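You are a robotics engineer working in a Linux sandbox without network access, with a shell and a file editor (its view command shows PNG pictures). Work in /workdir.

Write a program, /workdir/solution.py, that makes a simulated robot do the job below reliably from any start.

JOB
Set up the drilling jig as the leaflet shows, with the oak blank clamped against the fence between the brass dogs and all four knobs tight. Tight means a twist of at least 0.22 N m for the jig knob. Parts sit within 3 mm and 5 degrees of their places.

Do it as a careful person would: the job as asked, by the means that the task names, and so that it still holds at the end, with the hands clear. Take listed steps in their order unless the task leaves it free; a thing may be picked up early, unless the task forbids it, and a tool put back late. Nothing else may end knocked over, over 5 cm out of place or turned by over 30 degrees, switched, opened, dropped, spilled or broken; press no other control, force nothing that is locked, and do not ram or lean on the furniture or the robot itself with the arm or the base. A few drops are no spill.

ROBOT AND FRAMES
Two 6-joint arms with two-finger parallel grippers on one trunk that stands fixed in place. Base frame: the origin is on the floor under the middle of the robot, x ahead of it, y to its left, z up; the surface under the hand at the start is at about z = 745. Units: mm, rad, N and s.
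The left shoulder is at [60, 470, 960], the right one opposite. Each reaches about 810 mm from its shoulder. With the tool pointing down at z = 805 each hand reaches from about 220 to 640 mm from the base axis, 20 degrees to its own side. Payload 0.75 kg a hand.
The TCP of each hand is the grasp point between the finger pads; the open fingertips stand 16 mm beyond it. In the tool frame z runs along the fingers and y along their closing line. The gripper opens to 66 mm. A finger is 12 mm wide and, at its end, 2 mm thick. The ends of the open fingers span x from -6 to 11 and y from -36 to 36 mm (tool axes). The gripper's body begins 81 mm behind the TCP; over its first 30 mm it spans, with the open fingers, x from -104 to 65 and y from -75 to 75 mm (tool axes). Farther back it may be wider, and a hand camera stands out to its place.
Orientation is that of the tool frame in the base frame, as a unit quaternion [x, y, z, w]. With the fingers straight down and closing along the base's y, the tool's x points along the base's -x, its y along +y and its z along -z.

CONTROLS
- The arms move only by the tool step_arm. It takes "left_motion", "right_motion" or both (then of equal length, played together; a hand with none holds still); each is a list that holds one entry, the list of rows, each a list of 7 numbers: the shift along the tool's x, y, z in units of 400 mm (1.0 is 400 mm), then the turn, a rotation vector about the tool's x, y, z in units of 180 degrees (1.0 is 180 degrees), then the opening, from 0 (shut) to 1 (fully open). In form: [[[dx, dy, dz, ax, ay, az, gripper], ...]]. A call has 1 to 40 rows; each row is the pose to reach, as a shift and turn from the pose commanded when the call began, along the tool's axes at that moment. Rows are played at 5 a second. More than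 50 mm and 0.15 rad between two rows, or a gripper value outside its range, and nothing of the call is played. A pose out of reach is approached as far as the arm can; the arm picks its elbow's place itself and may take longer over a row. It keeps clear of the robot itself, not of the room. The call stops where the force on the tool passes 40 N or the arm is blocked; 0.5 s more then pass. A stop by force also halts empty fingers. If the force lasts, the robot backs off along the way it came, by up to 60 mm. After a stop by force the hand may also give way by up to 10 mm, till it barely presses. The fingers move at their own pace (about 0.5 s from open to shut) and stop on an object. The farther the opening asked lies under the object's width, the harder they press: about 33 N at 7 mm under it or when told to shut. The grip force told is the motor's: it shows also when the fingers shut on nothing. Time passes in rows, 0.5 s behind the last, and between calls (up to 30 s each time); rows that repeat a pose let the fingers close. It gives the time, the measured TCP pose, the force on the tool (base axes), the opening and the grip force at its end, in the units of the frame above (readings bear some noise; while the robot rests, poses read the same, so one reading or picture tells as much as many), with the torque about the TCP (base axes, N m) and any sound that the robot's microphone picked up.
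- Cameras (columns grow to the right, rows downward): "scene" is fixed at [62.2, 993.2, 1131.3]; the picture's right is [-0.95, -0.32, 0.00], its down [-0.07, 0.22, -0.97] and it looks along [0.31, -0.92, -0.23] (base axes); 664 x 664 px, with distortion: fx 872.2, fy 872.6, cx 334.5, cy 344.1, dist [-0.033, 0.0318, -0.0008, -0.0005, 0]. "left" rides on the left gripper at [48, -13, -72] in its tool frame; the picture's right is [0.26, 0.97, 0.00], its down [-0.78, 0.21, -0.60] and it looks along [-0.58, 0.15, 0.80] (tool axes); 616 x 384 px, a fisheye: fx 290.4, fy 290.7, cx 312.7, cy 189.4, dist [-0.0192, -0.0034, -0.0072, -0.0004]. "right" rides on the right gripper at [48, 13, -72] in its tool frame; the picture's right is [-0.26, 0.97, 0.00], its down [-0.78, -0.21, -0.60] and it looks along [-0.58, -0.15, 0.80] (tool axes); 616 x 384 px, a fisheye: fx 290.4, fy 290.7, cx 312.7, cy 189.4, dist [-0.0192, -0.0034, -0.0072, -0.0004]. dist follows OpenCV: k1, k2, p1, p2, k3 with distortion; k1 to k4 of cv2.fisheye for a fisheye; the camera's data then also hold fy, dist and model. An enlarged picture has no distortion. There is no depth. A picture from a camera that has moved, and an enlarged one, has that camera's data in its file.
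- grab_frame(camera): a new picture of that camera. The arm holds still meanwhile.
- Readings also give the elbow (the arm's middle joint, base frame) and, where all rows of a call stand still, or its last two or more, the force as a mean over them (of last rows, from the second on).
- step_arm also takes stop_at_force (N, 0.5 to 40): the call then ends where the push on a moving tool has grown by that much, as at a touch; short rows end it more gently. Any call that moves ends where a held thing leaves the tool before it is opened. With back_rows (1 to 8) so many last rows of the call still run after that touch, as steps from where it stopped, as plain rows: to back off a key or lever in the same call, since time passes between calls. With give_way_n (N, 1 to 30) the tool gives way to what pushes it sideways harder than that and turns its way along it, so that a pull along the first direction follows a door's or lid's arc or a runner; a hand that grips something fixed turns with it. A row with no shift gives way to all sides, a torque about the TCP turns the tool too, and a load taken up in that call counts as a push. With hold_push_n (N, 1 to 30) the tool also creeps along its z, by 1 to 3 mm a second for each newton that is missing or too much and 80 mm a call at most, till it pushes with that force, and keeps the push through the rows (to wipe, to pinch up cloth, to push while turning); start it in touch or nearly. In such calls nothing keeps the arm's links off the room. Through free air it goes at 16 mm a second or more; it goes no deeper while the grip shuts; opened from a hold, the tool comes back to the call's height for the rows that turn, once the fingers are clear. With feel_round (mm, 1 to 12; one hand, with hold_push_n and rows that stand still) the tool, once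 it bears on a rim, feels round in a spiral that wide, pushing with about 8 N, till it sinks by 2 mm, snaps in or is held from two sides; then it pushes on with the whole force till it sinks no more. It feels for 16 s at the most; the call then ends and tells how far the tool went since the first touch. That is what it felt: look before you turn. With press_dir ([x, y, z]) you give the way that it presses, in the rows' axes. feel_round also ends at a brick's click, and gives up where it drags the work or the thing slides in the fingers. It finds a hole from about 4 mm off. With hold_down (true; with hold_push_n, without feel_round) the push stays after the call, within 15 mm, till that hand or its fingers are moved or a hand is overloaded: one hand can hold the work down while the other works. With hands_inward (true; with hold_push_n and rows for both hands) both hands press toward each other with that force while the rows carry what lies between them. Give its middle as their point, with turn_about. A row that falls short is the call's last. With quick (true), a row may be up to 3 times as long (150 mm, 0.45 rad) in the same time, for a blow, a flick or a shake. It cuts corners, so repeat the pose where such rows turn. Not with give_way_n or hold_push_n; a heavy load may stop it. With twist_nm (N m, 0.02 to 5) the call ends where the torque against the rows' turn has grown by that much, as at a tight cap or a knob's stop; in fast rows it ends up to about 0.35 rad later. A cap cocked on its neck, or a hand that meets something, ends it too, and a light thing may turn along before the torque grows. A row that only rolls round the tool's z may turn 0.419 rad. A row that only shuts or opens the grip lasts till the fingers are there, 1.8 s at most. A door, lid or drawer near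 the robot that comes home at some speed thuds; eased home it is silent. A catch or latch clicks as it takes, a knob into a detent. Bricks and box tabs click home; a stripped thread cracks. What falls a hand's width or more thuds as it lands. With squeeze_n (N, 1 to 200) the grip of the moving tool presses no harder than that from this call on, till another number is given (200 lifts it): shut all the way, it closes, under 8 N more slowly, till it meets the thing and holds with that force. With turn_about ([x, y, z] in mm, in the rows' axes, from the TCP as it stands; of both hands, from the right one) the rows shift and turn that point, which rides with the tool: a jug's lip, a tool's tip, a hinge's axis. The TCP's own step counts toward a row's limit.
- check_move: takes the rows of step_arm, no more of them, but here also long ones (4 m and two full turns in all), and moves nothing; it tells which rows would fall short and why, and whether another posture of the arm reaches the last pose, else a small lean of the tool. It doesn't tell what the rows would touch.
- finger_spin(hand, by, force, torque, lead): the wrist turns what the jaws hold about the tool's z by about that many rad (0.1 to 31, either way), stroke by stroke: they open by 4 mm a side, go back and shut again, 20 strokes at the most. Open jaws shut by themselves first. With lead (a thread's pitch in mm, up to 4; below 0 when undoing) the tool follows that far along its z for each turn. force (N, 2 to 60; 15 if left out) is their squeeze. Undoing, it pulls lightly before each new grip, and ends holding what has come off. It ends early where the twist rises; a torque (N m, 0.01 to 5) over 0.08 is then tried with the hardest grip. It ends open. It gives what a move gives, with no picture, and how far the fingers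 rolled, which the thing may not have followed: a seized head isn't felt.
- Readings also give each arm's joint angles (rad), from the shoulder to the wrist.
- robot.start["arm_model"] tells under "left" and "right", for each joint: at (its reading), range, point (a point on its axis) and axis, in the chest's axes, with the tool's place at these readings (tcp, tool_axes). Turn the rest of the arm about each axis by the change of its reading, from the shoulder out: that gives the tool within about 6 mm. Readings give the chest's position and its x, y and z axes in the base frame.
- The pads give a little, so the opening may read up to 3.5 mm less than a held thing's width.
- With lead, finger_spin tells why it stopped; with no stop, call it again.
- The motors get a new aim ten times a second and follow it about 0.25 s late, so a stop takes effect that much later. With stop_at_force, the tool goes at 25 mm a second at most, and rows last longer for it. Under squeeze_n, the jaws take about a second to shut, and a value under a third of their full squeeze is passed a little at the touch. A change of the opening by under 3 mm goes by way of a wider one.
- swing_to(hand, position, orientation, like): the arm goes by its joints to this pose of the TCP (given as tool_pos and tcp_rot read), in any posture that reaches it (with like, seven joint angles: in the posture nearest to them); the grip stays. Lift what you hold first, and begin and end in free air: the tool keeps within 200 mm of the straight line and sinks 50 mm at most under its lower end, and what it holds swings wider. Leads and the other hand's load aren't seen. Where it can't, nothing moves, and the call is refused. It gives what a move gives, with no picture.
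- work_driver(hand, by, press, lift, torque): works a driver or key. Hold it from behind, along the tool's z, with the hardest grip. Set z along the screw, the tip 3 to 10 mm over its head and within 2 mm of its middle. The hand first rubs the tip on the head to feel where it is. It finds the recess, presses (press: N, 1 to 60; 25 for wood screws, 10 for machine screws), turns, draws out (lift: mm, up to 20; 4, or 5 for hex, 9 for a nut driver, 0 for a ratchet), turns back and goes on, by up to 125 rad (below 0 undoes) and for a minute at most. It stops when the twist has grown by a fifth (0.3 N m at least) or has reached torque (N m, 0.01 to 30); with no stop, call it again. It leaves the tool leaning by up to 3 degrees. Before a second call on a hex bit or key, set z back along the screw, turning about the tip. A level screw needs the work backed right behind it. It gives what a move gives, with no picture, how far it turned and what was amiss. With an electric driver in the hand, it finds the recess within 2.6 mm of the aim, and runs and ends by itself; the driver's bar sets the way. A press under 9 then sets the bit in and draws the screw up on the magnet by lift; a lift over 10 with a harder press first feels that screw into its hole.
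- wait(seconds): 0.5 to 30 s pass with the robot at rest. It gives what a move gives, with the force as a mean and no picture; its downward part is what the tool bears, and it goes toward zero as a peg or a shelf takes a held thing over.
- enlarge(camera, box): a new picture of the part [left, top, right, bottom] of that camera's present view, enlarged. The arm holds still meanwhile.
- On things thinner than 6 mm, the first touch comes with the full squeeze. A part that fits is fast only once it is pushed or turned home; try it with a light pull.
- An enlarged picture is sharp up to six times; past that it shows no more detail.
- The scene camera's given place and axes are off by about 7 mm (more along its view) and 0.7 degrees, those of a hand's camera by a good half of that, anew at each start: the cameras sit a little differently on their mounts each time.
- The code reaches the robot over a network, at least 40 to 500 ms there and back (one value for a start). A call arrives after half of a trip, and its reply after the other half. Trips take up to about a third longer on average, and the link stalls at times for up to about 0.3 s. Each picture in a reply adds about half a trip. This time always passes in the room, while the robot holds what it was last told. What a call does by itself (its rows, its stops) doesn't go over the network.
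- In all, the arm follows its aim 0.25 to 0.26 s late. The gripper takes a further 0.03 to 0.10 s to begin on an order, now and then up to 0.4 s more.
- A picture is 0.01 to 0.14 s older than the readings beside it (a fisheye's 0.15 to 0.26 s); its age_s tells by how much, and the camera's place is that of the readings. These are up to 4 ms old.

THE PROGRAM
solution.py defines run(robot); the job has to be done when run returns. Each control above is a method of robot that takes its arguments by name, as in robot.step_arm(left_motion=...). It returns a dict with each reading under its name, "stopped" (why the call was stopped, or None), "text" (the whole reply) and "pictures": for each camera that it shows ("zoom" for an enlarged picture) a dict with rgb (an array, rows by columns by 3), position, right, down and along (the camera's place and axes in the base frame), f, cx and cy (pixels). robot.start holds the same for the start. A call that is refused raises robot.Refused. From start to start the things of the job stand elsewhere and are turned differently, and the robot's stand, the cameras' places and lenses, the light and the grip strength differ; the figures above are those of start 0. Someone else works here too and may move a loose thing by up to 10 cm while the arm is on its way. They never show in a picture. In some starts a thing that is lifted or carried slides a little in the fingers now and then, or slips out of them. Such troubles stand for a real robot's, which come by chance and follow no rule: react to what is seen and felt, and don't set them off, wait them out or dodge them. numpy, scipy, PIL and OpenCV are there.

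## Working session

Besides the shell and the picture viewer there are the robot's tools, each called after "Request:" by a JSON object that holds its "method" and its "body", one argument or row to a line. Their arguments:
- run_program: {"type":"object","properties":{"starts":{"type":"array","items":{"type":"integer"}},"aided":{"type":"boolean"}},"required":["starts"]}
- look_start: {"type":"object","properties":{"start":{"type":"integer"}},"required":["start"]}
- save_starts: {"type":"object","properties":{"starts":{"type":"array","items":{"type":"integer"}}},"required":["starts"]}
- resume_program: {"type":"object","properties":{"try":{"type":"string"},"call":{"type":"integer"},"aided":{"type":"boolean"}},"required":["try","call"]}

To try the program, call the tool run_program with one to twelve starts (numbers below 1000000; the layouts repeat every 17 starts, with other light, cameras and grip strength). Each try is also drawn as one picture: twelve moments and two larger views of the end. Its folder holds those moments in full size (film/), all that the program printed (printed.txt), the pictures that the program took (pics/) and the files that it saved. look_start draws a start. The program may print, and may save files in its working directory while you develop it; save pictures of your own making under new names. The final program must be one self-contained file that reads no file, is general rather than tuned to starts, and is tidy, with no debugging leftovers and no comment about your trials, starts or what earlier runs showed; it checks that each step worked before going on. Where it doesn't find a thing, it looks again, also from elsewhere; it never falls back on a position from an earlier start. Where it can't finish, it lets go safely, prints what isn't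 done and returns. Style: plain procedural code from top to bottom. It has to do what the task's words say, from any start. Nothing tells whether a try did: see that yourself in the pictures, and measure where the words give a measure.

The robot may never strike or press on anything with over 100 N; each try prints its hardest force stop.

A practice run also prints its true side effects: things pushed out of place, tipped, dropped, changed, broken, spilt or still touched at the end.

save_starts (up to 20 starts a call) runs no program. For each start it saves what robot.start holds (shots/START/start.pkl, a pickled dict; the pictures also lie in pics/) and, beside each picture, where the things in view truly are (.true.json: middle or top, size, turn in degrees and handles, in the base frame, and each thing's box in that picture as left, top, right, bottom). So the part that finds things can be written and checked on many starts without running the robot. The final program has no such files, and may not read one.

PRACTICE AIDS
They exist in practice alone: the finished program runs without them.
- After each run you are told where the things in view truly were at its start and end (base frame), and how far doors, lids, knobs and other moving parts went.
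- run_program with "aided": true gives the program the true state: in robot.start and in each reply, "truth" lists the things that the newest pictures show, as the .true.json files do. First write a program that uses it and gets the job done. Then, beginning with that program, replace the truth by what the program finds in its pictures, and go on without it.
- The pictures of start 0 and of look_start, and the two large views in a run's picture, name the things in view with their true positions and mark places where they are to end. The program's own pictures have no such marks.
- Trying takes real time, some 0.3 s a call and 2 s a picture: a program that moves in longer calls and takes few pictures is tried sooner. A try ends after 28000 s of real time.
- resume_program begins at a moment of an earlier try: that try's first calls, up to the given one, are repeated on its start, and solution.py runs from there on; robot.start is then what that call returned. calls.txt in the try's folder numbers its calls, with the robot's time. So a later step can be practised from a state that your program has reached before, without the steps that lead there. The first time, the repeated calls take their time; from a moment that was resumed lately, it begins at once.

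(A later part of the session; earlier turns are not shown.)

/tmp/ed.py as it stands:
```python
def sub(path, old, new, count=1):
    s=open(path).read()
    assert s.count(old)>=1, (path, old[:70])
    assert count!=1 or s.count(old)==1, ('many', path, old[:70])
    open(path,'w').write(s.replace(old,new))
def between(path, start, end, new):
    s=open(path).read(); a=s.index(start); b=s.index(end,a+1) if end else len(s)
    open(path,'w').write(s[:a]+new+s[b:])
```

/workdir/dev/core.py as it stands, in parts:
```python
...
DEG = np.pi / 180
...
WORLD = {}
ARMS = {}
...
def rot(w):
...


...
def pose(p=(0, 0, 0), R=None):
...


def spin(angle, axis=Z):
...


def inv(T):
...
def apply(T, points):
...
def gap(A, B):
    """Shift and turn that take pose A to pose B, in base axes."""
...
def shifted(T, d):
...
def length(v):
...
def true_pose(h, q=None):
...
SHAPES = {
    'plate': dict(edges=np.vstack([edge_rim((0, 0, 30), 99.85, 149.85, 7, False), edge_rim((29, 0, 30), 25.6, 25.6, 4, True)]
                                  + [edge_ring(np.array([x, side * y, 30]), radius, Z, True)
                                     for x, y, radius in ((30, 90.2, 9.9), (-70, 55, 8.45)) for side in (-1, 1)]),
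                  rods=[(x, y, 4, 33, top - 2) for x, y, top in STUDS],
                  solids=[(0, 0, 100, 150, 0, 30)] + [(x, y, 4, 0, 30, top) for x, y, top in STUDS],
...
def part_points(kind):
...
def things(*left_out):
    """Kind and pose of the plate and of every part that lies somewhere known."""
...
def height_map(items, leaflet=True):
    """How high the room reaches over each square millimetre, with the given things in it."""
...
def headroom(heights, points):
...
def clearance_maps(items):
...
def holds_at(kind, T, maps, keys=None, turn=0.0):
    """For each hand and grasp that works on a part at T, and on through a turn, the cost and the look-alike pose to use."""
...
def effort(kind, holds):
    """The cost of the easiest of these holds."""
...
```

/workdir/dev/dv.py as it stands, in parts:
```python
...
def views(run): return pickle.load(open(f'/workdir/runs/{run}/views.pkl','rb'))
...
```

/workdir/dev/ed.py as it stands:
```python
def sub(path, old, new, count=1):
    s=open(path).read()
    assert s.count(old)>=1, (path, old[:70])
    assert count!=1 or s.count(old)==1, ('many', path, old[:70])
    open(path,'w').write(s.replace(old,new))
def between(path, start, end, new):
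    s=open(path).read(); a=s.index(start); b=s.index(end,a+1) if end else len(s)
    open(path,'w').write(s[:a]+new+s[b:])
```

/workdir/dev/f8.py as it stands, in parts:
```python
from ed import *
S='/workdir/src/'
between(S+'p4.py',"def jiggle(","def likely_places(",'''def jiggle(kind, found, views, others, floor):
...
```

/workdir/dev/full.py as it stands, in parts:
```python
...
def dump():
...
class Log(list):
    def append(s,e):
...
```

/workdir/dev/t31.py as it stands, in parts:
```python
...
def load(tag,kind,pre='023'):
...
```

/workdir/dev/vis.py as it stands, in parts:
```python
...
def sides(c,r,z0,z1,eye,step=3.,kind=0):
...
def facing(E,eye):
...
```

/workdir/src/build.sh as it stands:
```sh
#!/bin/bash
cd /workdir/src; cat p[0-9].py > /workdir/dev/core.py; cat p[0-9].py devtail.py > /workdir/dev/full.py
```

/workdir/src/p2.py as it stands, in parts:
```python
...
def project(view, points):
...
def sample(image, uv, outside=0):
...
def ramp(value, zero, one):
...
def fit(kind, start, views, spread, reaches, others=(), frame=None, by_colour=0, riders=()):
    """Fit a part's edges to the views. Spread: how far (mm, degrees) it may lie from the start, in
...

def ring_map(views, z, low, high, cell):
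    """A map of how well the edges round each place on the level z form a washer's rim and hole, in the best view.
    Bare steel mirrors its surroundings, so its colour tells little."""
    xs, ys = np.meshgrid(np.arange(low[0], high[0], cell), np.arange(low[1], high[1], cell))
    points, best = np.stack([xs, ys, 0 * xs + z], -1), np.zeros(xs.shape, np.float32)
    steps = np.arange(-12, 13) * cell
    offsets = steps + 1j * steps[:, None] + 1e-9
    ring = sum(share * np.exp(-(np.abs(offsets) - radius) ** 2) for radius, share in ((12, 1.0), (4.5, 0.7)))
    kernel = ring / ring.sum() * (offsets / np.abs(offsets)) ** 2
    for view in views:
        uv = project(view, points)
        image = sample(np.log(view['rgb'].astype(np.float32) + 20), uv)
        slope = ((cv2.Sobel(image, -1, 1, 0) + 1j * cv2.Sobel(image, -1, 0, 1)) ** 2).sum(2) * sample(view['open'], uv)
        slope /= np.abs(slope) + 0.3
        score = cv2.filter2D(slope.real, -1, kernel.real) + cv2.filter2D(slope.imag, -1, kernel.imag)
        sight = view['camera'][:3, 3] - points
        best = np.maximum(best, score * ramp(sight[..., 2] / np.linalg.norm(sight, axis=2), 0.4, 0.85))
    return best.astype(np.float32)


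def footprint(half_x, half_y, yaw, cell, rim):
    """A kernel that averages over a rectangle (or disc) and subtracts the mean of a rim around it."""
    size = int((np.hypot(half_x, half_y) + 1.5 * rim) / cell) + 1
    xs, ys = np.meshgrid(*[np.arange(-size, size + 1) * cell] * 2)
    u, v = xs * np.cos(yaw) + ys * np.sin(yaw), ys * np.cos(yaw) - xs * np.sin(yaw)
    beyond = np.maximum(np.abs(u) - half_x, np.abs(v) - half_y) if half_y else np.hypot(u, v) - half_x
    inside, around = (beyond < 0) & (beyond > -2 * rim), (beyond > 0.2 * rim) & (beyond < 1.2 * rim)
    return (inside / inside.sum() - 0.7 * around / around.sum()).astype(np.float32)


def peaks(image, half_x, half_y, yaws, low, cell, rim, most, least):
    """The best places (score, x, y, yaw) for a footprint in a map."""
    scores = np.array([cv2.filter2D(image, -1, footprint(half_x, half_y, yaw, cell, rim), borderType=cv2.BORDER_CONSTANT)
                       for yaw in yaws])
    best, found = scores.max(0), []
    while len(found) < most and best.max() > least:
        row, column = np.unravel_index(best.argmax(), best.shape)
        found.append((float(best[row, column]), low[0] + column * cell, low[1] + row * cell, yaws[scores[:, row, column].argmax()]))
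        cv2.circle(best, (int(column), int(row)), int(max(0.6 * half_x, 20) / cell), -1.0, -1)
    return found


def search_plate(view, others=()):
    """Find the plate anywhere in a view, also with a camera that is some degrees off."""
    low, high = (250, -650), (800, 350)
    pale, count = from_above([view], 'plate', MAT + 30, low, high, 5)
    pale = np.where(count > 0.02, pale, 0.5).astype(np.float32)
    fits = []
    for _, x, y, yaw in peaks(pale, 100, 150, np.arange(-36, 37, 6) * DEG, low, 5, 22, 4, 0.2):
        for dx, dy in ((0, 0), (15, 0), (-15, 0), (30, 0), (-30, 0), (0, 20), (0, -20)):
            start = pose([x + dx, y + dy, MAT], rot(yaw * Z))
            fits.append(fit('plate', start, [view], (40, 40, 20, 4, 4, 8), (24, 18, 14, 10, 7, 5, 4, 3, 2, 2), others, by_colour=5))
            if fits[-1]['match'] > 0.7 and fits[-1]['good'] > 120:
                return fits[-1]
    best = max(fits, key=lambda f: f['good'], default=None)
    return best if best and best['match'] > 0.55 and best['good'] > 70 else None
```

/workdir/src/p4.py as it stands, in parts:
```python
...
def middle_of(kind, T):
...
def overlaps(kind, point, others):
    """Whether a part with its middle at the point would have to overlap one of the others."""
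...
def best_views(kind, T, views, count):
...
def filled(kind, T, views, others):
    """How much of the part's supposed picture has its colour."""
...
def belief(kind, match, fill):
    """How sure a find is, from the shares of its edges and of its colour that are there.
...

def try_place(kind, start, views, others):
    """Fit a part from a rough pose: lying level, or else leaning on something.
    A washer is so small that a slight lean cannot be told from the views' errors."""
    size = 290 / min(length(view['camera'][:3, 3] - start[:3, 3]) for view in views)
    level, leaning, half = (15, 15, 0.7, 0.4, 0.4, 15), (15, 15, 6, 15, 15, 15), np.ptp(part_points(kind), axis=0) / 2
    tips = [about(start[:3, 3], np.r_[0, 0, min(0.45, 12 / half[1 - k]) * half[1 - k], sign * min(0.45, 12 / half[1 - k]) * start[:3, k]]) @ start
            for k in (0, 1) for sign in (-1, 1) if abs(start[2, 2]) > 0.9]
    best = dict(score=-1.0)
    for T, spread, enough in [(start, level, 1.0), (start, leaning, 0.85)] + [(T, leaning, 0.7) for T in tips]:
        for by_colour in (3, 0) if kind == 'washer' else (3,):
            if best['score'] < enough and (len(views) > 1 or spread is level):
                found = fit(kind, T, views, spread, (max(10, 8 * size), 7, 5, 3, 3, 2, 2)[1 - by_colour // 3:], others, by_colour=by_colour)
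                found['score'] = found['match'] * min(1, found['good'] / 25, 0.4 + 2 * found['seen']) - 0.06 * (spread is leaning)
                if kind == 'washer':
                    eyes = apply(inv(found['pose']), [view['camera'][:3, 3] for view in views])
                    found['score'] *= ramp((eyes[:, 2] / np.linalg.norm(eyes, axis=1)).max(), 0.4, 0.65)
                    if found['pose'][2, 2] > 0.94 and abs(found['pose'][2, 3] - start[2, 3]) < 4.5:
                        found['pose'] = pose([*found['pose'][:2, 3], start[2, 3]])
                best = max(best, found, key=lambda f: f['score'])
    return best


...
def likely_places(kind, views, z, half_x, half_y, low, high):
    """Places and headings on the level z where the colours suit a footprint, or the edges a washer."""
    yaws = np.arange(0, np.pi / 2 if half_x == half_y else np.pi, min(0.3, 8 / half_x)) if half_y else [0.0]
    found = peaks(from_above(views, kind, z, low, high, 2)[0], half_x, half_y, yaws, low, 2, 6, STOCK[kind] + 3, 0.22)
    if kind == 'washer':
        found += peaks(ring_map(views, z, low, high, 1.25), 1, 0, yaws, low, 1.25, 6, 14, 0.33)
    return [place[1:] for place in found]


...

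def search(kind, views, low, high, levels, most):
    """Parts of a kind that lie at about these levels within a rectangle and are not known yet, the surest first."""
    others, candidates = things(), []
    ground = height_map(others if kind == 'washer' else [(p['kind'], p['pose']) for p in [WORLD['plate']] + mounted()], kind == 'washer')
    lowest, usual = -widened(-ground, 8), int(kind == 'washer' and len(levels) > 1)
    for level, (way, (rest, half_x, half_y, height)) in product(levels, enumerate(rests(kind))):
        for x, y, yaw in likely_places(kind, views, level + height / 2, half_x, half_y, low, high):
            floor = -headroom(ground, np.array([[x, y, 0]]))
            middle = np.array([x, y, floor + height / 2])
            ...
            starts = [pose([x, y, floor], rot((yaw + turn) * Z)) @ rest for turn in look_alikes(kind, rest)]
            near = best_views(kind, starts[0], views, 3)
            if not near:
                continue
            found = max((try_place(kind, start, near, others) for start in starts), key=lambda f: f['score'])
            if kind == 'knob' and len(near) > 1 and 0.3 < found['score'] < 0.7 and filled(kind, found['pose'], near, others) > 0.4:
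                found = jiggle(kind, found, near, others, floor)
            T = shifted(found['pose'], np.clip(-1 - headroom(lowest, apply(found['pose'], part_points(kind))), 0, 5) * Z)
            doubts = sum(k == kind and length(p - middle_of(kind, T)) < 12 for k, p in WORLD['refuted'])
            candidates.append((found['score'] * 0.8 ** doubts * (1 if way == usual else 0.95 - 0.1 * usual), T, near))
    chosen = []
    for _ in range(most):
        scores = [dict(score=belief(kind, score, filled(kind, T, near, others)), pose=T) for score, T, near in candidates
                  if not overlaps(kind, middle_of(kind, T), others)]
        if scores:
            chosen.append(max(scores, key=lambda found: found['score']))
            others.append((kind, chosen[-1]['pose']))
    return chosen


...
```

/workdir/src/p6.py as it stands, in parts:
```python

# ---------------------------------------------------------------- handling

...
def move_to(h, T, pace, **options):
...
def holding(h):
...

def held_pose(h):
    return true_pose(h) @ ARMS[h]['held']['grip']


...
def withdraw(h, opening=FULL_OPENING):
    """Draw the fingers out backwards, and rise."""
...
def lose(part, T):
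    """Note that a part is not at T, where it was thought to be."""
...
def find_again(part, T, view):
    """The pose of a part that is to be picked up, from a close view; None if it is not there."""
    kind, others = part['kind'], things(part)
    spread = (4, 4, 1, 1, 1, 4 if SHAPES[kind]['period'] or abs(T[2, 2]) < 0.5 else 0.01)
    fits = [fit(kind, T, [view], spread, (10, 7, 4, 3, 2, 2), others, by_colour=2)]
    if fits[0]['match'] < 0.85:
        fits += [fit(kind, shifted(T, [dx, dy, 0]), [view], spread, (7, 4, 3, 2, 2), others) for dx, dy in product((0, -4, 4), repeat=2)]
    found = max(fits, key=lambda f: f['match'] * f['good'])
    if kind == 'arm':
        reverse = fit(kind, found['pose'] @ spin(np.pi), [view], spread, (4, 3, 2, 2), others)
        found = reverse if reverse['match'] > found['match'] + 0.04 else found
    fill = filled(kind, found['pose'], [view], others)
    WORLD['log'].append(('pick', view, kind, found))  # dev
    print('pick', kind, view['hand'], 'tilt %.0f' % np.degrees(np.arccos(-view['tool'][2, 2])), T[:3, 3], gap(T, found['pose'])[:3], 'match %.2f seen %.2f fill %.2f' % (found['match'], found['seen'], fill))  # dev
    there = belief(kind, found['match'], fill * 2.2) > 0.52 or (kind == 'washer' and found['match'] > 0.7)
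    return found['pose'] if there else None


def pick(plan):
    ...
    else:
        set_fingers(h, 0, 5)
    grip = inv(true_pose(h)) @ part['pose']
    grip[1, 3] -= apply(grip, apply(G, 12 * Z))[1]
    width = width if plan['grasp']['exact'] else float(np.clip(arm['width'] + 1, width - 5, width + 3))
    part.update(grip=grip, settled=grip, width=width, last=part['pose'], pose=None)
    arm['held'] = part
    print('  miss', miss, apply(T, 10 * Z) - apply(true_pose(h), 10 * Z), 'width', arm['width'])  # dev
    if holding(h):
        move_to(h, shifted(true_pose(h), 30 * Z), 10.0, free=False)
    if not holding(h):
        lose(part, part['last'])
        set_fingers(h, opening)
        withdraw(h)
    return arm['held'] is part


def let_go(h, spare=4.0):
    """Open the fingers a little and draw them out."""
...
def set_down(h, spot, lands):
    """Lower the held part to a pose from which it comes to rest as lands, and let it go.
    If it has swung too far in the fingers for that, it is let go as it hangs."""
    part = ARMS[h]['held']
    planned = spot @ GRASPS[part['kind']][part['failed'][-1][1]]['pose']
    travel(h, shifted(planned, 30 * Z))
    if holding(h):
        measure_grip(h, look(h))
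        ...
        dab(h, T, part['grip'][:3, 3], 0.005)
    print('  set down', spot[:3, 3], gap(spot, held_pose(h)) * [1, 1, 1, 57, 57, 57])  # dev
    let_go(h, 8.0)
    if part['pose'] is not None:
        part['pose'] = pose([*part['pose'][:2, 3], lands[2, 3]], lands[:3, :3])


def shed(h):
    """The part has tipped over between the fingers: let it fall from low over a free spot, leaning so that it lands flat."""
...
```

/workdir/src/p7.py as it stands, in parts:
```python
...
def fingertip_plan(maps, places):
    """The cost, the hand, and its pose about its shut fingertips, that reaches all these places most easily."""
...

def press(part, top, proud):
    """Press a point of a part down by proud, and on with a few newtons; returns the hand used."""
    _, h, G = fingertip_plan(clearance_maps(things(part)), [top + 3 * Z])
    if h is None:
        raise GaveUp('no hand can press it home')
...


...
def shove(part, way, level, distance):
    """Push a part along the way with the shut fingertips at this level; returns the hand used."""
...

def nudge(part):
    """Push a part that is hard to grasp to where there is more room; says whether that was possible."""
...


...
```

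```bash
cd /workdir/dev; cat > f9.py <<'EOF'
from ed import *
S='/workdir/src/'
between(S+'p2.py','def ring_map(','def footprint(','''def ring_kernel(cell, aspect=1.0, yaw=0.0):
    """Weights for the doubled directions of the edges of a washer's rim and hole, which show as ovals
    of this aspect. Their ends count most, since any straight edge suits their sides."""
    steps, turn = np.arange(-12, 13) * cell, np.exp(1j * yaw)
    offsets = (steps + 1j * steps[:, None] + 1e-9) / turn
    size = np.hypot(offsets.real, offsets.imag / aspect)
    normal = (offsets.real + 1j * offsets.imag / aspect ** 2) / size
    slope = np.abs(normal)
    ring = sum(share * np.exp(-((size - radius) / slope) ** 2) for radius, share in ((12, 1.0), (4.5, 0.7))) / slope ** 1.5
    return ring / ring.sum() * (normal * turn / slope) ** 2


def ring_maps(views, z, low, high, cell, kernels):
    """For each kernel, a map of how well the edges round each place on the level z suit it, in the best view.
    Bare steel mirrors its surroundings, so its colour tells little."""
    xs, ys = np.meshgrid(np.arange(low[0], high[0], cell), np.arange(low[1], high[1], cell))
    points, maps = np.stack([xs, ys, 0 * xs + z], -1), np.zeros((len(kernels), *xs.shape), np.float32)
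    for view in views:
        uv = project(view, points)
        image = sample(np.log(view['rgb'].astype(np.float32) + 20), uv)
        slope = ((cv2.Sobel(image, -1, 1, 0) + 1j * cv2.Sobel(image, -1, 0, 1)) ** 2).sum(2) * sample(view['open'], uv)
        slope /= np.abs(slope) + 0.3
        sight = view['camera'][:3, 3] - points
        weight = ramp(sight[..., 2] / np.linalg.norm(sight, axis=2), 0.4, 0.85)
        for best, kernel in zip(maps, kernels):
            np.maximum(best, weight * (cv2.filter2D(slope.real, -1, kernel.real) + cv2.filter2D(slope.imag, -1, kernel.imag)), out=best)
    return maps


''')
between(S+'p2.py','def peaks(','def search_plate(','''def summits(scores, yaws, low, cell, apart, most, least):
    """The best places (score, x, y, yaw) in maps of scores, one map for each yaw."""
    best, found = scores.max(0), []
    while len(found) < most and best.max() > least:
        row, column = np.unravel_index(best.argmax(), best.shape)
        found.append((float(best[row, column]), low[0] + column * cell, low[1] + row * cell, yaws[scores[:, row, column].argmax()]))
        cv2.circle(best, (int(column), int(row)), int(apart / cell), -1.0, -1)
    return found


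def peaks(image, half_x, half_y, yaws, low, cell, rim, most, least):
    """The best places (score, x, y, yaw) for a footprint in a map."""
    scores = [cv2.filter2D(image, -1, footprint(half_x, half_y, yaw, cell, rim), borderType=cv2.BORDER_CONSTANT) for yaw in yaws]
    return summits(np.array(scores), yaws, low, cell, max(0.6 * half_x, 20), most, least)


''')
sub(S+'p4.py',"peaks(ring_map(views, z, low, high, 1.25), 1, 0,","peaks(ring_maps(views, z, low, high, 1.25, [ring_kernel(1.25)])[0], 1, 0,")
sub(S+'p4.py','def search(kind,','''def facing(T, view):
    """From 0 to 1, how squarely a view shows a face of the washer at T."""
    eye = apply(inv(T), view['camera'][:3, 3])
    return abs(eye[2]) / length(eye)


def fit_leaning(x, y, yaw, floor, views, others):
    """Fit a washer that leans about a level axis. Seen edge on, any line would pass for it, so only
    the views that show its face decide on its score. Returns the score, the pose and those views."""
    starts = [pose([x, y, floor + 12 * np.sin(tilt)], rot(yaw * Z) @ rot(tilt * X)) for tilt in np.array([35, 62, 90, 118, 145]) * DEG]
    near, spread = best_views('washer', starts[2], views, 8), (4, 4, 2, 10, 10, 10)
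    if near:
        T = max((fit('washer', T, near[:5], spread, (5, 4, 3, 2, 2), others) for T in starts), key=lambda f: f['match'] * f['good'])['pose']
        near = [view for view in near if facing(T, view) > 0.25][:4]
    if not near:
        return 0.0, starts[2], near
    found = fit('washer', T, near, spread, (3, 2, 2), others)
    T = found['pose'] @ spin(np.pi * (found['pose'][2, 2] < 0), X)
    return found['match'] * min(1, found['good'] / 70) * (T[2, 2] < 0.88) * ramp(max(facing(T, view) for view in near), 0.2, 0.3), T, near


def leaning_washers(views, low, high, levels, ground, lowest):
    """Fits at the places where an oval shows that a washer may lean on something or stand on edge."""
    aspects, yaws = zip(*product((0.3, 0.48, 0.7), np.arange(12) * np.pi / 12))
    kernels, fits = [ring_kernel(1.25, *shape) for shape in zip(aspects, yaws)], []
    for level in levels:
        for _, x, y, yaw in summits(ring_maps(views, level + 11, low, high, 1.25, kernels), yaws, low, 1.25, 11, 14 + len(views), 0.36):
            floor = np.clip(level, *(-headroom(heights, np.array([[x, y, 0]])) for heights in (lowest, ground)))
            if abs(floor - level) < 15:
                fits.append(fit_leaning(x, y, yaw, floor, views, things()))
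    return fits


def search(kind,''')
sub(S+'p4.py','''            doubts = sum(k == kind and length(p - middle_of(kind, T)) < 12 for k, p in WORLD['refuted'])
            candidates.append((found['score'] * 0.8 ** doubts * (1 if way == usual else 0.95 - 0.1 * usual), T, near))
    chosen = []
    for _ in range(most):
        scores = [dict(score=belief(kind, score, filled(kind, T, near, others)), pose=T) for score, T, near in candidates
                  if not overlaps(kind, middle_of(kind, T), others)]
''','''            candidates.append((found['score'] * (1 if way == usual else 0.95 - 0.1 * usual), T, near))
    if usual and all(score < 0.8 for score, _, _ in candidates):
        candidates += leaning_washers(views, low, high, levels, ground, lowest)
    chosen = []
    for _ in range(most):
        scores = [dict(score=belief(kind, score * 0.8 ** doubts(kind, T), filled(kind, T, near, others)), pose=T)
                  for score, T, near in candidates if not overlaps(kind, middle_of(kind, T), others)]
''')
sub(S+'p4.py','def try_place(','''def doubts(kind, T):
    """How often a closer look has shown no such part at this place."""
    return sum(other == kind and length(place - middle_of(kind, T)) < 12 for other, place in WORLD['refuted'])


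def try_place(''')
EOF
python f9.py && ../src/build.sh && python - <<'EOF'
import pickle
C=pickle.load(open('cases.pkl','rb')); W=pickle.load(open('wcases.pkl','rb'))
pickle.dump([c for c in C if c['kind']!='washer']+W,open('cases.pkl','wb')); print(len(W))
EOF
time python t51.py washer v
```

```text
111
027_start34 washer true [443. 9. 757.] tilt 0 -> d [-1.2 -0.2 0. ] tilt 0 score 0.91 views 2/2 4s
027_start34 washer true [ 314. -376. 765.] tilt 0 -> d [ 1.9 -1.3 0. ] tilt 0 score 0.99 views 2/2 2s
027_start34 washer true [431. 14. 757.] tilt 0 -> d [-0.9 -1.1 0. ] tilt 0 score 0.94 views 2/2 1s
027_start35 washer true [533. -54. 757.] tilt 0 -> d [ 4.3 -0.1 0. ] tilt 0 score 0.81 views 2/2 2s
027_start35 washer true [ 489. -408. 757.] tilt 0 -> d [-3.5 0.7 0. ] tilt 0 score 1.00 views 2/2 2s
027_start36 washer true [393. 71. 757.] tilt 0 -> d [3.3 1.1 0. ] tilt 0 score 0.64 views 2/2 6s
027_start36 washer true [451. -97. 787.] tilt 0 -> d [0.4 0.1 0. ] tilt 0 score 0.90 views 2/2 3s
027_start36 washer true [394. 73. 757.] tilt 0 -> d [2.7 0.3 0. ] tilt 0 score 0.62 views 2/2 5s
027_start37 washer true [515. -51. 787.] tilt 0 -> d [ 0.3 -0.2 0. ] tilt 0 score 0.70 views 2/2 2s
027_start37 washer true [ 383. -375. 763.] tilt 30 -> d [-1.3 0.6 -1.1] tilt 41 score 0.77 views 2/2 7s
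027_start37 washer true [ 383. -374. 763.] tilt 30 -> d [-0.2 0.2 1.2] tilt 36 score 0.68 views 2/6 6s
027_start37 washer true [ 396. -363. 767.] tilt 90 -> d [-1.8 1.5 -1.4] tilt 90 score 0.59 views 6/6 21s
027_start38 washer true [477. 10. 787.] tilt 0 -> d [-0.2 -0.2 0. ] tilt 0 score 0.81 views 2/2 3s
027_start39 washer true [ 313. -281. 765.] tilt 0 -> d [-1. 1.1 0. ] tilt 0 score 0.98 views 2/2 2s
027_start39 washer true [351. 45. 757.] tilt 0 -> d [0.7 1. 0. ] tilt 0 score 0.68 views 2/2 8s
027_start39 washer true [352. 51. 757.] tilt 0 -> d [0.2 1.3 0. ] tilt 0 score 0.70 views 2/2 7s
027_start40 washer true [ 583. -342. 757.] tilt 0 -> d [ 0.4 -0.1 0. ] tilt 0 score 1.00 views 2/2 1s
027_start41 washer true [468. -2. 757.] tilt 0 -> d [ 0.6 -0.3 0. ] tilt 0 score 0.87 views 2/2 2s
027_start42 washer true [ 396. -111. 757.] tilt 0 -> d [-2. -1.5 0. ] tilt 0 score 0.78 views 2/2 6s
027_start42 washer true [ 521. -378. 757.] tilt 0 -> d [3. 0.6 0. ] tilt 0 score 0.98 views 2/2 2s
027_start42 washer true [ 462. -140. 787.] tilt 0 -> d [-1.4 -1.2 0. ] tilt 0 score 0.88 views 2/2 4s
027_start43 washer true [506. -37. 787.] tilt 0 -> d [-0.9 0.4 0. ] tilt 0 score 0.80 views 2/2 6s
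027_start43 washer true [ 365. -379. 765.] tilt 0 -> d [ 1.3 -0.6 0. ] tilt 0 score 0.98 views 2/2 2s
027_start44 washer true [449. -29. 787.] tilt 0 -> d [-1.9 -0.1 0. ] tilt 0 score 0.85 views 2/2 3s
027_start44 washer true [ 510. -169. 787.] tilt 0 -> d [-0.7 0.2 0. ] tilt 0 score 0.88 views 2/2 7s
027_start45 washer true [ 544. -474. 767.] tilt 90 -> d [ 158.8 -111.1 -17.6] tilt 22 score 0.39 views 6/6 23s
030_start46 washer true [415. 15. 757.] tilt 0 -> d [1.1 0.5 0. ] tilt 0 score 0.89 views 2/2 3s
030_start47 washer true [471. 79. 787.] tilt 0 -> d [0.6 0.1 0. ] tilt 0 score 0.85 views 2/2 4s
030_start47 washer true [452. 210. 757.] tilt 0 -> d [0.1 0.8 0. ] tilt 0 score 0.80 views 2/2 10s
030_start47 washer true [ 500. -213. 757.] tilt 0 -> d [-0.3 0.1 0. ] tilt 0 score 0.85 views 2/2 2s
030_start48 washer true [536. -60. 757.] tilt 0 -> d [ 1.8 -0.1 0. ] tilt 0 score 0.89 views 2/2 2s
030_start48 washer true [ 516. -398. 757.] tilt 0 -> d [-0.6 0.3 0. ] tilt 0 score 0.96 views 2/2 3s
030_start48 washer true [ 464. -433. 757.] tilt 0 -> d [-1.6 0.4 0. ] tilt 0 score 0.98 views 2/2 3s
030_start48 washer true [368. -52. 757.] tilt 0 -> d [0.3 1.3 0. ] tilt 0 score 0.73 views 2/2 6s
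030_start49 washer true [586. 1. 787.] tilt 0 -> d [-0.2 0.1 -0.5] tilt 2 score 0.63 views 2/6 4s
030_start49 washer true [585. 1. 787.] tilt 0 -> d [-0.3 0. 1.2] tilt 2 score 0.60 views 2/2 3s
030_start49 washer true [584. 3. 787.] tilt 0 -> d [-0.7 -0.4 0.9] tilt 8 score 0.66 views 2/2 4s
030_start49 washer true [584. 3. 791.] tilt 0 -> d [ 75.1 -137.4 2.5] tilt 23 score 0.38 views 6/6 15s
030_start49 washer true [ 586. -237. 787.] tilt 0 -> d [ 75.2 106.5 9. ] tilt 0 score 0.39 views 6/6 14s
030_start50 washer true [ 527. -201. 787.] tilt 0 -> d [1.2 0.5 0. ] tilt 0 score 0.84 views 2/2 2s
030_start50 washer true [ 527. -198. 787.] tilt 0 -> d [1.2 0.5 0. ] tilt 0 score 0.89 views 2/2 2s
030_start50 washer true [ 441. -237. 757.] tilt 0 -> d [1.2 0.3 0. ] tilt 0 score 1.00 views 2/2 2s
030_start50 washer true [ 429. -239. 757.] tilt 0 -> d [ 1.1 -0.1 0. ] tilt 0 score 0.90 views 2/2 2s
030_start51 washer true [439. -89. 787.] tilt 0 -> d [-0.8 -0.2 0. ] tilt 0 score 0.66 views 2/2 8s
030_start51 washer true [ 395. -345. 757.] tilt 0 -> d [ 1.2 -0.3 0. ] tilt 0 score 0.89 views 2/2 2s
030_start52 washer true [425. 3. 757.] tilt 0 -> d [5.6 3. 0. ] tilt 0 score 0.75 views 2/2 4s
030_start52 washer true [ 480. -277. 819.] tilt 0 -> d [-0.5 1. 0. ] tilt 0 score 0.94 views 2/2 3s
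030_start53 washer true [359. 107. 757.] tilt 0 -> d [2.3 1.8 0. ] tilt 0 score 0.73 views 2/2 5s
030_start53 washer true [359. 107. 757.] tilt 0 -> d [2. 1.6 0. ] tilt 0 score 0.76 views 2/2 6s
030_start53 washer true [ 286. -125. 757.] tilt 0 -> d [-0.1 2.4 0. ] tilt 0 score 0.71 views 2/2 7s
030_start53 washer true [ 411. -233. 787.] tilt 0 -> d [-0.7 1.3 0. ] tilt 0 score 0.89 views 2/2 4s
030_start54 washer true [387. -30. 787.] tilt 0 -> d [0.4 0.4 0. ] tilt 0 score 0.89 views 2/2 2s
030_start54 washer true [ 406. -285. 787.] tilt 0 -> d [-0.4 -0.7 0. ] tilt 0 score 0.91 views 2/2 3s
030_start55 washer true [ 496. -214. 787.] tilt 0 -> d [-0. 0.7 0. ] tilt 0 score 0.88 views 2/2 1s
030_start55 washer true [453. 40. 787.] tilt 0 -> d [-0.7 0. 0. ] tilt 0 score 0.86 views 2/2 3s
030_start56 washer true [411. 105. 757.] tilt 0 -> d [-0.2 0.3 0. ] tilt 0 score 0.88 views 2/2 1s
030_start56 washer true [360. 78. 757.] tilt 0 -> d [ 0.6 -0. 0. ] tilt 0 score 0.81 views 2/2 1s
030_start56 washer true [453. -16. 787.] tilt 0 -> d [-0.1 -0.4 1.3] tilt 11 score 0.72 views 6/6 19s
030_start56 washer true [446. -21. 787.] tilt 0 -> d [ 0.3 -0.3 0. ] tilt 0 score 0.84 views 2/2 2s
030_start56 washer true [446. -21. 787.] tilt 0 -> d [ 0. -0.2 0. ] tilt 0 score 0.84 views 2/2 2s
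030_start56 washer true [446. -21. 787.] tilt 0 -> d [-0. 0. 0.] tilt 0 score 0.83 views 2/2 2s
030_start56 washer true [446. -22. 787.] tilt 0 -> d [45.4 38.4 22. ] tilt 0 score 0.24 views 6/6 18s
030_start57 washer true [ 545. -307. 787.] tilt 0 -> d [-0.1 0.3 0. ] tilt 0 score 0.87 views 2/2 2s
030_start57 washer true [ 547. -315. 787.] tilt 0 -> d [0.6 0.3 0. ] tilt 0 score 0.88 views 2/2 5s
030_start57 washer true [ 399. -353. 757.] tilt 0 -> d [-0.2 -0. 0. ] tilt 0 score 0.96 views 2/2 1s
031_start64 washer no truth; found 0.7
031_start69 washer no truth; found 0.69
032_start70 washer true [ 383. -329. 763.] tilt 36 -> d [-2.3 1.1 0.8] tilt 40 score 0.93 views 2/2 6s
032_start70 washer true [ 383. -329. 763.] tilt 36 -> d [-2.4 0.8 -0.4] tilt 39 score 0.81 views 2/2 5s
032_start70 washer true [ 383. -329. 763.] tilt 36 -> d [-2.4 1. 0.1] tilt 39 score 0.76 views 2/6 6s
032_start70 washer true [391. 16. 787.] tilt 0 -> d [1.5 0.6 0. ] tilt 0 score 0.84 views 2/2 2s
032_start70 washer true [ 383. -328. 763.] tilt 35 -> d [232.9 -6.3 14.4] tilt 86 score 0.55 views 6/6 22s
032_start71 washer true [ 285. -261. 757.] tilt 0 -> d [-0.5 0. 0. ] tilt 0 score 0.76 views 2/2 6s
032_start71 washer true [380. -23. 787.] tilt 0 -> d [0.4 0.5 0. ] tilt 0 score 0.90 views 2/2 2s
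032_start71 washer true [ 427. -262. 787.] tilt 0 -> d [-0.2 0.1 0. ] tilt 0 score 0.82 views 2/2 5s
032_start72 washer true [384. -57. 757.] tilt 0 -> d [ 0.5 -0.3 0. ] tilt 0 score 0.78 views 2/2 5s
032_start72 washer true [ 417. -246. 757.] tilt 0 -> d [ 0.2 -0.2 0. ] tilt 0 score 0.99 views 2/2 1s
032_start72 washer true [ 495. -246. 757.] tilt 0 -> d [-0.4 -0.7 0. ] tilt 0 score 0.85 views 2/2 1s
032_start72 washer true [478. 11. 787.] tilt 0 -> d [-0.5 -0.4 0. ] tilt 0 score 0.91 views 2/2 4s
032_start73 washer true [451. 116. 757.] tilt 0 -> d [-0.1 0.2 0. ] tilt 0 score 0.74 views 2/2 4s
032_start73 washer true [452. 120. 757.] tilt 0 -> d [-0. -0.1 0. ] tilt 0 score 0.68 views 2/2 6s
032_start73 washer true [ 311. -276. 764.] tilt 39 -> d [-0.8 0.6 1. ] tilt 0 score 0.68 views 2/2 1s
032_start73 washer true [ 309. -276. 764.] tilt 41 -> d [-0.1 0.4 1. ] tilt 43 score 0.83 views 2/2 1s
032_start73 washer true [ 309. -276. 764.] tilt 41 -> d [-0.1 0.3 -0.2] tilt 42 score 0.83 views 2/2 1s
032_start74 washer true [563. -33. 787.] tilt 0 -> d [-0.6 0. 0. ] tilt 0 score 0.62 views 2/2 4s
032_start74 washer true [ 436. -353. 757.] tilt 0 -> d [-0.5 0.3 0. ] tilt 0 score 0.96 views 2/2 2s
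032_start75 washer true [ 367. -381. 765.] tilt 0 -> d [-1.1 0.2 0. ] tilt 0 score 0.98 views 2/2 3s
032_start75 washer true [ 400. -308. 787.] tilt 0 -> d [-1.3 -0.4 0. ] tilt 0 score 0.80 views 2/2 4s
032_start76 washer true [452. -20. 757.] tilt 0 -> d [-2.6 -0.9 0. ] tilt 0 score 0.83 views 2/2 2s
032_start76 washer true [ 487. -315. 787.] tilt 0 -> d [ 1.8 -0.1 0. ] tilt 0 score 0.83 views 2/2 5s
032_start77 washer true [544. -50. 787.] tilt 0 -> d [-0.7 0.1 0.1] tilt 5 score 0.70 views 2/2 4s
032_start77 washer true [544. -50. 787.] tilt 0 -> d [ 71.9 -134.6 4. ] tilt 0 score 0.37 views 6/6 19s
032_start77 washer true [543. -50. 789.] tilt 0 -> d [ 71.9 -131.2 -3. ] tilt 0 score 0.38 views 6/6 17s
032_start77 washer true [543. -51. 787.] tilt 0 -> d [-0.6 0.7 1.1] tilt 2 score 0.68 views 6/6 17s
032_start77 washer true [542. -50. 789.] tilt 0 -> d [ 75.1 -136.2 2. ] tilt 0 score 0.33 views 6/6 15s
032_start77 washer true [ 408. -340. 757.] tilt 0 -> d [ 0.8 -0.7 0. ] tilt 0 score 0.99 views 2/2 1s
032_start77 washer true [ 543. -290. 787.] tilt 0 -> d [ 1.1 -0.1 -0.2] tilt 4 score 0.75 views 6/6 17s
032_start77 washer true [ 543. -290. 787.] tilt 0 -> d [-0.1 3. 8.8] tilt 40 score 0.46 views 6/6 16s
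032_start77 washer true [ 543. -291. 787.] tilt 0 -> d [-8.8 -1.3 49. ] tilt 0 score 0.29 views 6/6 17s
032_start77 washer true [ 543. -290. 787.] tilt 0 -> d [-1.1 4.5 15.1] tilt 47 score 0.37 views 6/6 18s
032_start78 washer true [556. -21. 787.] tilt 0 -> d [-0.5 0. 0. ] tilt 0 score 0.86 views 2/2 2s
032_start78 washer true [552. -14. 767.] tilt 78 -> d [ 130.3 -120.9 24. ] tilt 0 score 0.44 views 6/6 25s
032_start78 washer true [552. -14. 767.] tilt 78 -> d [ 123.4 -351.5 4.9] tilt 45 score 0.48 views 6/6 20s
032_start78 washer true [ 507. -110. 829.] tilt 90 -> d [-0.9 -0.9 -0.3] tilt 89 score 0.75 views 6/6 27s
032_start79 washer true [ 418. -131. 757.] tilt 0 -> d [-0.6 -0.3 0. ] tilt 0 score 0.70 views 2/2 7s
032_start79 washer true [ 458. -446. 787.] tilt 0 -> d [ 0.5 -0.1 0. ] tilt 0 score 0.89 views 2/2 3s
032_start80 washer true [437. 7. 757.] tilt 0 -> d [1. 0.4 0. ] tilt 0 score 0.85 views 2/2 2s
032_start80 washer true [ 430. -350. 757.] tilt 0 -> d [-1.8 0.7 0. ] tilt 0 score 0.93 views 2/2 2s
032_start81 washer true [388. 121. 757.] tilt 0 -> d [ 0.2 -0.3 0. ] tilt 0 score 0.82 views 2/2 1s
032_start81 washer true [431. 47. 787.] tilt 0 -> d [-0.7 0.5 0. ] tilt 0 score 0.79 views 2/2 7s
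032_start81 washer true [ 375. -232. 757.] tilt 0 -> d [-0.2 -0.1 0. ] tilt 0 score 0.90 views 2/2 2s
ok 91 bad 18 no truth 2
real	5m34.667s
user	11m0.273s
sys	0m0.762s
```

```bash
cd /workdir/dev; cat > f10.py <<'EOF'
from ed import *
S='/workdir/src/'
sub(S+'p6.py','''    spread = (4, 4, 1, 1, 1, 4 if SHAPES[kind]['period'] or abs(T[2, 2]) < 0.5 else 0.01)
''','''    spread = (4, 4, 1, 1, 1, 4 if SHAPES[kind]['period'] or abs(T[2, 2]) < 0.5 else 0.01)
    if kind == 'washer' and T[2, 2] < 0.94:
        spread = (4, 4, 1, 6, 6, 6)
''')
sub(S+'p6.py','''def held_pose(h):''','''def flipped(h):
    """Whether a washer has tipped over between the fingers, so that they hold it by its faces."""
    return ARMS[h]['held']['kind'] == 'washer' and 0.8 < ARMS[h]['width'] < 4


def held_pose(h):''')
sub(S+'p6.py','''    if holding(h):
        move_to(h, shifted(true_pose(h), 30 * Z), 10.0, free=False)
    if not holding(h):
        lose(part, part['last'])''','''    if holding(h) or flipped(h):
        move_to(h, shifted(true_pose(h), 30 * Z), 10.0, free=False)
    if flipped(h):
        shed(h)
    elif not holding(h):
        lose(part, part['last'])''')
sub(S+'p6.py','''    print('  set down', spot[:3, 3], gap(spot, held_pose(h)) * [1, 1, 1, 57, 57, 57])  # dev
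    let_go(h, 8.0)
''','''    print('  set down', spot[:3, 3], gap(spot, held_pose(h)) * [1, 1, 1, 57, 57, 57])  # dev
    if flipped(h):
        shed(h)
    else:
        let_go(h, 8.0)
''')
sub(S+'p7.py','''def press(part, top, proud):
    """Press a point of a part down by proud, and on with a few newtons; returns the hand used."""
    _, h, G = fingertip_plan(clearance_maps(things(part)), [top + 3 * Z])
''','''def press(part, top, proud, drag=0 * X):
    """Press a point of a part down by proud, and on with a few newtons, and drag it by a shift; returns the hand used."""
    _, h, G = fingertip_plan(clearance_maps(things(part)), [top + 3 * Z, top + 3 * Z + drag])
''')
sub(S+'p7.py','''        withdraw(h)
    return h


def rear_of''','''        if drag.any():
            move_to(h, shifted(true_pose(h), drag - 5 * Z), 3.0, free=False)
            print('  dragged', gap(T, true_pose(h))[:3], WORLD['robot'].log[-1]['r'][h + '_ft_force'])  # dev
        withdraw(h)
    return h


def rear_of''')
between(S+'p7.py','def nudge(part):','# ----------','''def top_of(part):
    """The point of a part's upper side that lies over its middle."""
    middle = middle_of(part['kind'], part['pose'])
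    return np.r_[middle[:2], -headroom(height_map([(part['kind'], part['pose'])], False), middle[None] * [1, 1, 0])]


def nudge(part):
    """Push a part that is hard to grasp to where there is more room, or drag it there by its top if no
    finger gets behind it; says whether that was possible."""
    kind, maps, options = part['kind'], clearance_maps(things(part)), [(np.inf, 0 * X, 0, 0)]
    points, top = apply(part['pose'], part_points(kind)), top_of(part)
    overlap = min(0, headroom(height_map(things(part)), points))
    long_axis = part['pose'][:3, 2 if kind in ('dog', 'post') and abs(part['pose'][2, 2]) < 0.5 else 0]
    for turn, distance in product(np.arange(0, 360, 90 if np.ptp(points[:, :2], axis=0).max() > 50 else 30), (20, 35)):
        way = rot((np.arctan2(long_axis[1], long_axis[0]) + turn * DEG) * Z) @ X
        rear = rear_of(part, way, 0.0)
        ground = -headroom(maps[6], np.array([rear - 12 * way, rear - 5 * way]))
        level = min(max(ground + 2, points[:, 2].min() + 5), points[:, 2].max() - 3)
        if all(headroom(maps[1], points + s * way) > overlap - 3.5 for s in range(5, distance + 6, 5)):
            cost = effort(kind, holds_at(kind, shifted(part['pose'], distance * way), maps))
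            cost = min(cost, 16 + 3 * (headroom(maps[10], points + distance * way) < -3.5))
            cost += distance / 30 + 2 * sum(way @ earlier > 0.9 for earlier in part['pushes'])
            options.append((cost + 4 + fingertip_plan(maps, [top + 3 * Z + s * way for s in (0, distance)])[0], way, None, distance))
            if level > ground - 2:
                options.append((cost + fingertip_plan(maps, [rear + (level + 3) * Z + s * way for s in (-12, distance)])[0], way, level, distance))
    cost, way, level, distance = min(options, key=lambda option: option[0])
    part['pushes'].append(way)
    print('nudge', kind, cost, way, level, distance)  # dev
    if cost == np.inf:
        return False
    if level is None:
        press(part, top, 0.0, distance * way)
    else:
        shove(part, way, level, distance)
    lose(part, shifted(part['pose'], distance * way))
    return True


''')
EOF
python f10.py; cd ..; src/build.sh; sed -n 30,62p runs/032_start77/out.txt | cut -c1-200; grep -n -A30 '^DROPPED knob' runs/032_start72/out.txt | tail -42 | cut -c1-200; cat dev/e5.py
```

```text
  plate [-0.3 -0.7 -0.   0.1 -0.   0. ] match 1.00 good 128 [0.1 0.1 0.1]
  dab 0 aim [0. 0. 0.] poised [ 0.4 -0.2 -0.2 -0.2  0. ] landed [-0.2 -0.3 -5.  -0.3  0.1  0. ] F 1.5
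  sink [ 0.3  0.6 -0.6 -0.1  0.  -0.1] F [0.9, 0.9, 0.2]
  grip [ 0.1 -0.1  0.2 -0.6 -0.2 -0. ] match 0.95 good 52
  ends [-1.  -0.8]
  plate [ 0.2  0.2 -0.1  0.2 -0.   0. ] match 0.99 good 140 [0.1 0.1 0.1]
  home [-0.1  0.1  0.2 -0.2 -0.1 -0.1] match 1.00 good 51 fill 1.00
  pressed right proud 0.0 [ 0.5 -0.5 -0.8] [-4.9, -3.2, 9.0]
  plate [ 0.1  0.1 -0.1  0.1 -0.  -0. ] match 0.98 good 178 [0.1 0.1 0.1]
  home [-0.1 -0.1  0.2 -0.1  0.3 -0. ] match 1.00 good 51 fill 1.00
== fence [70.  0. 30.] right cost 0.3  call 132 293.3
pick fence right tilt 0 [ 322.6 -170.2  756.3] [ 0.9 -0.1 -0.7] match 1.00 seen 0.62 fill 1.00
  miss [ 0.7  0.7 -0.2] [ 0.7  0.6 -0.2] width 27.5
DROPPED fence [ 430.7 -144.3  846. ] in plate [-42.3  26.2  90. ]
  found fence [ 330.  -150.9  769.6] tilt 90 score 0.77
LOOKED fence True last [ 431.1 -144.7  885.4] calls 4 12s truth [([345.0, -151.0, 770.0], 90)]
nudge fence 19.749519157757945 [0. 1. 0.] 760.0216119193445 20
  pushed right tilt 0 by 20.0 [ 3.4 14.6 -0.6] [-3.5, -7.6, 8.5]
  found fence [ 330.  -138.6  769.8] tilt 90 score 0.89
LOOKED fence True last [ 330.1 -130.9  769.6] calls 4 10s truth [([345.0, -138.0, 770.0], 90)]
nudge fence 21.218930616280197 [-0. -1.  0.] 760.6495868381294 20
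  pushed left tilt 0 by 20.0 [  6.3 -16.    2. ] [-4.9, 10.8, 6.7]
  found fence [ 331.1 -148.7  769.9] tilt 90 score 0.89
LOOKED fence True last [ 329.9 -158.6  769.8] calls 5 15s truth [([346.0, -149.0, 770.0], 90)]
nudge fence 21.711458912770922 [0. 1. 0.] 760.7850480897455 20
  pushed right tilt 0 by 20.0 [ 6.8 13.   1.4] [-2.3, -7.7, 9.0]
  found fence [ 331.3 -139.9  769.8] tilt 90 score 0.86
LOOKED fence True last [ 331.7 -128.7  769.9] calls 4 10s truth [([346.0, -139.0, 770.0], 90)]
nudge fence 23.218643190993394 [-0. -1.  0.] 760.435800272868 20
  pushed left tilt 0 by 20.0 [  7.4 -13.8   2.5] [-4.4, 10.5, 8.1]
  found fence [ 331.5 -147.8  769.7] tilt 90 score 0.88
LOOKED fence True last [ 331.  -159.9  769.8] calls 5 14s truth [([346.0, -148.0, 770.0], 90)]
nudge fence inf [0. 0. 0.] 0 0
94:DROPPED knob [483.1 114.9 843.1] in plate [-39.8 186.8  87.1]
95-  found knob [443.8 101.8 787.8] tilt 157 score 0.45
96-  found knob [438.7  93.1 786.1] tilt 155 score 0.40
97-  found knob [438.7  93.1 786.2] tilt 155 score 0.40
98-  found knob [698.8 245.9 751.4] tilt 16 score 0.49
99-  found knob [438.7  93.1 786.2] tilt 155 score 0.40
100-LOOKED knob False last [482.3 114.  874. ] calls 62 313s truth [([443.0, 101.0, 777.0], 125)]
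101-== knob [ 70. 120.  68.] left cost 3.9  call 325 691.4
102-pick knob left tilt 37 [387.6 280.6 755.8] [ 0.6 -0.8 -0.7] match 0.93 seen 1.00 fill 0.62
103-  miss [1.6 0.  0.3] [1.3 0.  0.2] width 34.3
104-  regrip? 0.77 72 -> 0.78 73 [ 0.2  0.  -0.1  0.1 -0.1 -0.1]
105-  grip [-0.8  0.7  0.3  0.  -0.5  0.6] match 0.77 good 72
106-  plate [ 0.3  0.2 -0.2 -0.   0.  -0. ] match 0.97 good 145 [0.2 0.1 0.2]
107-  dab 0 aim [0. 0. 0.] poised [-0.3  0.  -0.   0.  -0.1] landed [ 0.4  0.2 -3.8  0.1  0.1 -0.3] F 1.3
108-  turned [  0.7  -0.8  -3.8  -0.1  -0.4 -40. ] [-8.7, 7.0, 3.0]
109-  pulled [  0.3  -0.7  -3.8   0.1  -0.3 -40.3] [6.9, -5.7, -8.4]
110-  plate [ 0.  -0.1 -0.1 -0.1 -0.1  0.1] match 0.98 good 238 [0.1 0.2 0.2]
111-  home [ 0.5 -0.1 -0.6 -0.4 -0.3 34.7] match 0.93 good 101 fill 0.38
112-== knob [  70. -120.   68.] right cost 0.9  call 354 767.9
113-pick knob right tilt 8 [ 368.8 -352.1  755.9] [ 0.1  0.2 -0.4] match 0.94 seen 1.00 fill 0.75
114-  miss [0.2 0.1 0.2] [-0.1 -0.2  0.3] width 34.4
115-  grip [1.  0.4 4.7 0.1 1.5 0.4] match 0.91 good 81
116-  plate [-0.4  0.1  0.2  0.  -0.   0.1] match 0.99 good 195 [0.1 0.1 0.1]
117-  dab 0 aim [0. 0. 0.] poised [-0.4 -0.4 -0.2  0.3 -0. ] landed [-0.8 -1.3 -3.9 -0.4  0.5 -0. ] F 0.8
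118-  turned [ -0.7  -0.8  -4.2  -0.1   0.2 -39.7] [-3.5, -2.6, 2.5]
119-  pulled [ -1.   -0.8  -4.2  -0.1   0.2 -39.7] [4.8, 2.7, -6.4]
120-  plate [-0.4 -0.2  0.   0.1  0.  -0.2] match 0.97 good 175 [0.1 0.1 0.2]
121-  home [ 0.2  0.  -0.9 -0.2  0.1 35.5] match 0.97 good 96 fill 0.68
122-== dog [30.  90.2 12. ] left cost 4.2  call 383 815.2
123-pick dog left tilt 29 [588.1 139.  755.5] [ 1.6 -0.7 -1.3] match 0.88 seen 1.00 fill 0.96
124-  miss [-0.2  0.9  1.3] [0.  0.6 2.6] width 17.5
def body(rb):
    load_state('/workdir/runs/027_start38/state4.pkl'); rb.limit=rb.n+150
    kind,home=step_home(4); plan=next_plan(kind,home); h=plan['hand']; part=plan['part']
    pick(plan); seat_of=seat_finder(plan); approach(plan,seat_of); print('call',rb.n)
    def tell(tag):
        seat=seat_of(False); print(tag,gap(seat,held_pose(h))*[1,1,1,57,57,57],rb.log[-1]['r'].get(h+'_ft_force'),rb.log[-1]['r'].get(h+'_torque'))
        truth_near(h,'knob',apply(held_pose(h),11.5*Z),tag)
    tell('poised')
    for rep in range(2):
        find_way_in(h,seat_of,*FITS['knob']['stages'][0]); tell('in')
        seat,K,G=seat_of(False),shifted(held_pose(h),-5*Z),inv(part['grip'])
        for k in range(3):
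            drive(h,arc(h,K,G,-FIRST_TURN*k/3,-FIRST_TURN*(k+1)/3),40.0,free=False); tell('turn%d'%k)
        shoulder(h,-0.014); tell('pulled')
        if height_over(h,seat)<-2.5 and height_over(h,seat)>-6: break
        shoulder(h,-0.02,3.0); tell('more')
        poise(h,seat_of(True)@inv(part['grip']),part['grip'][:3,3],10,15.0)
```

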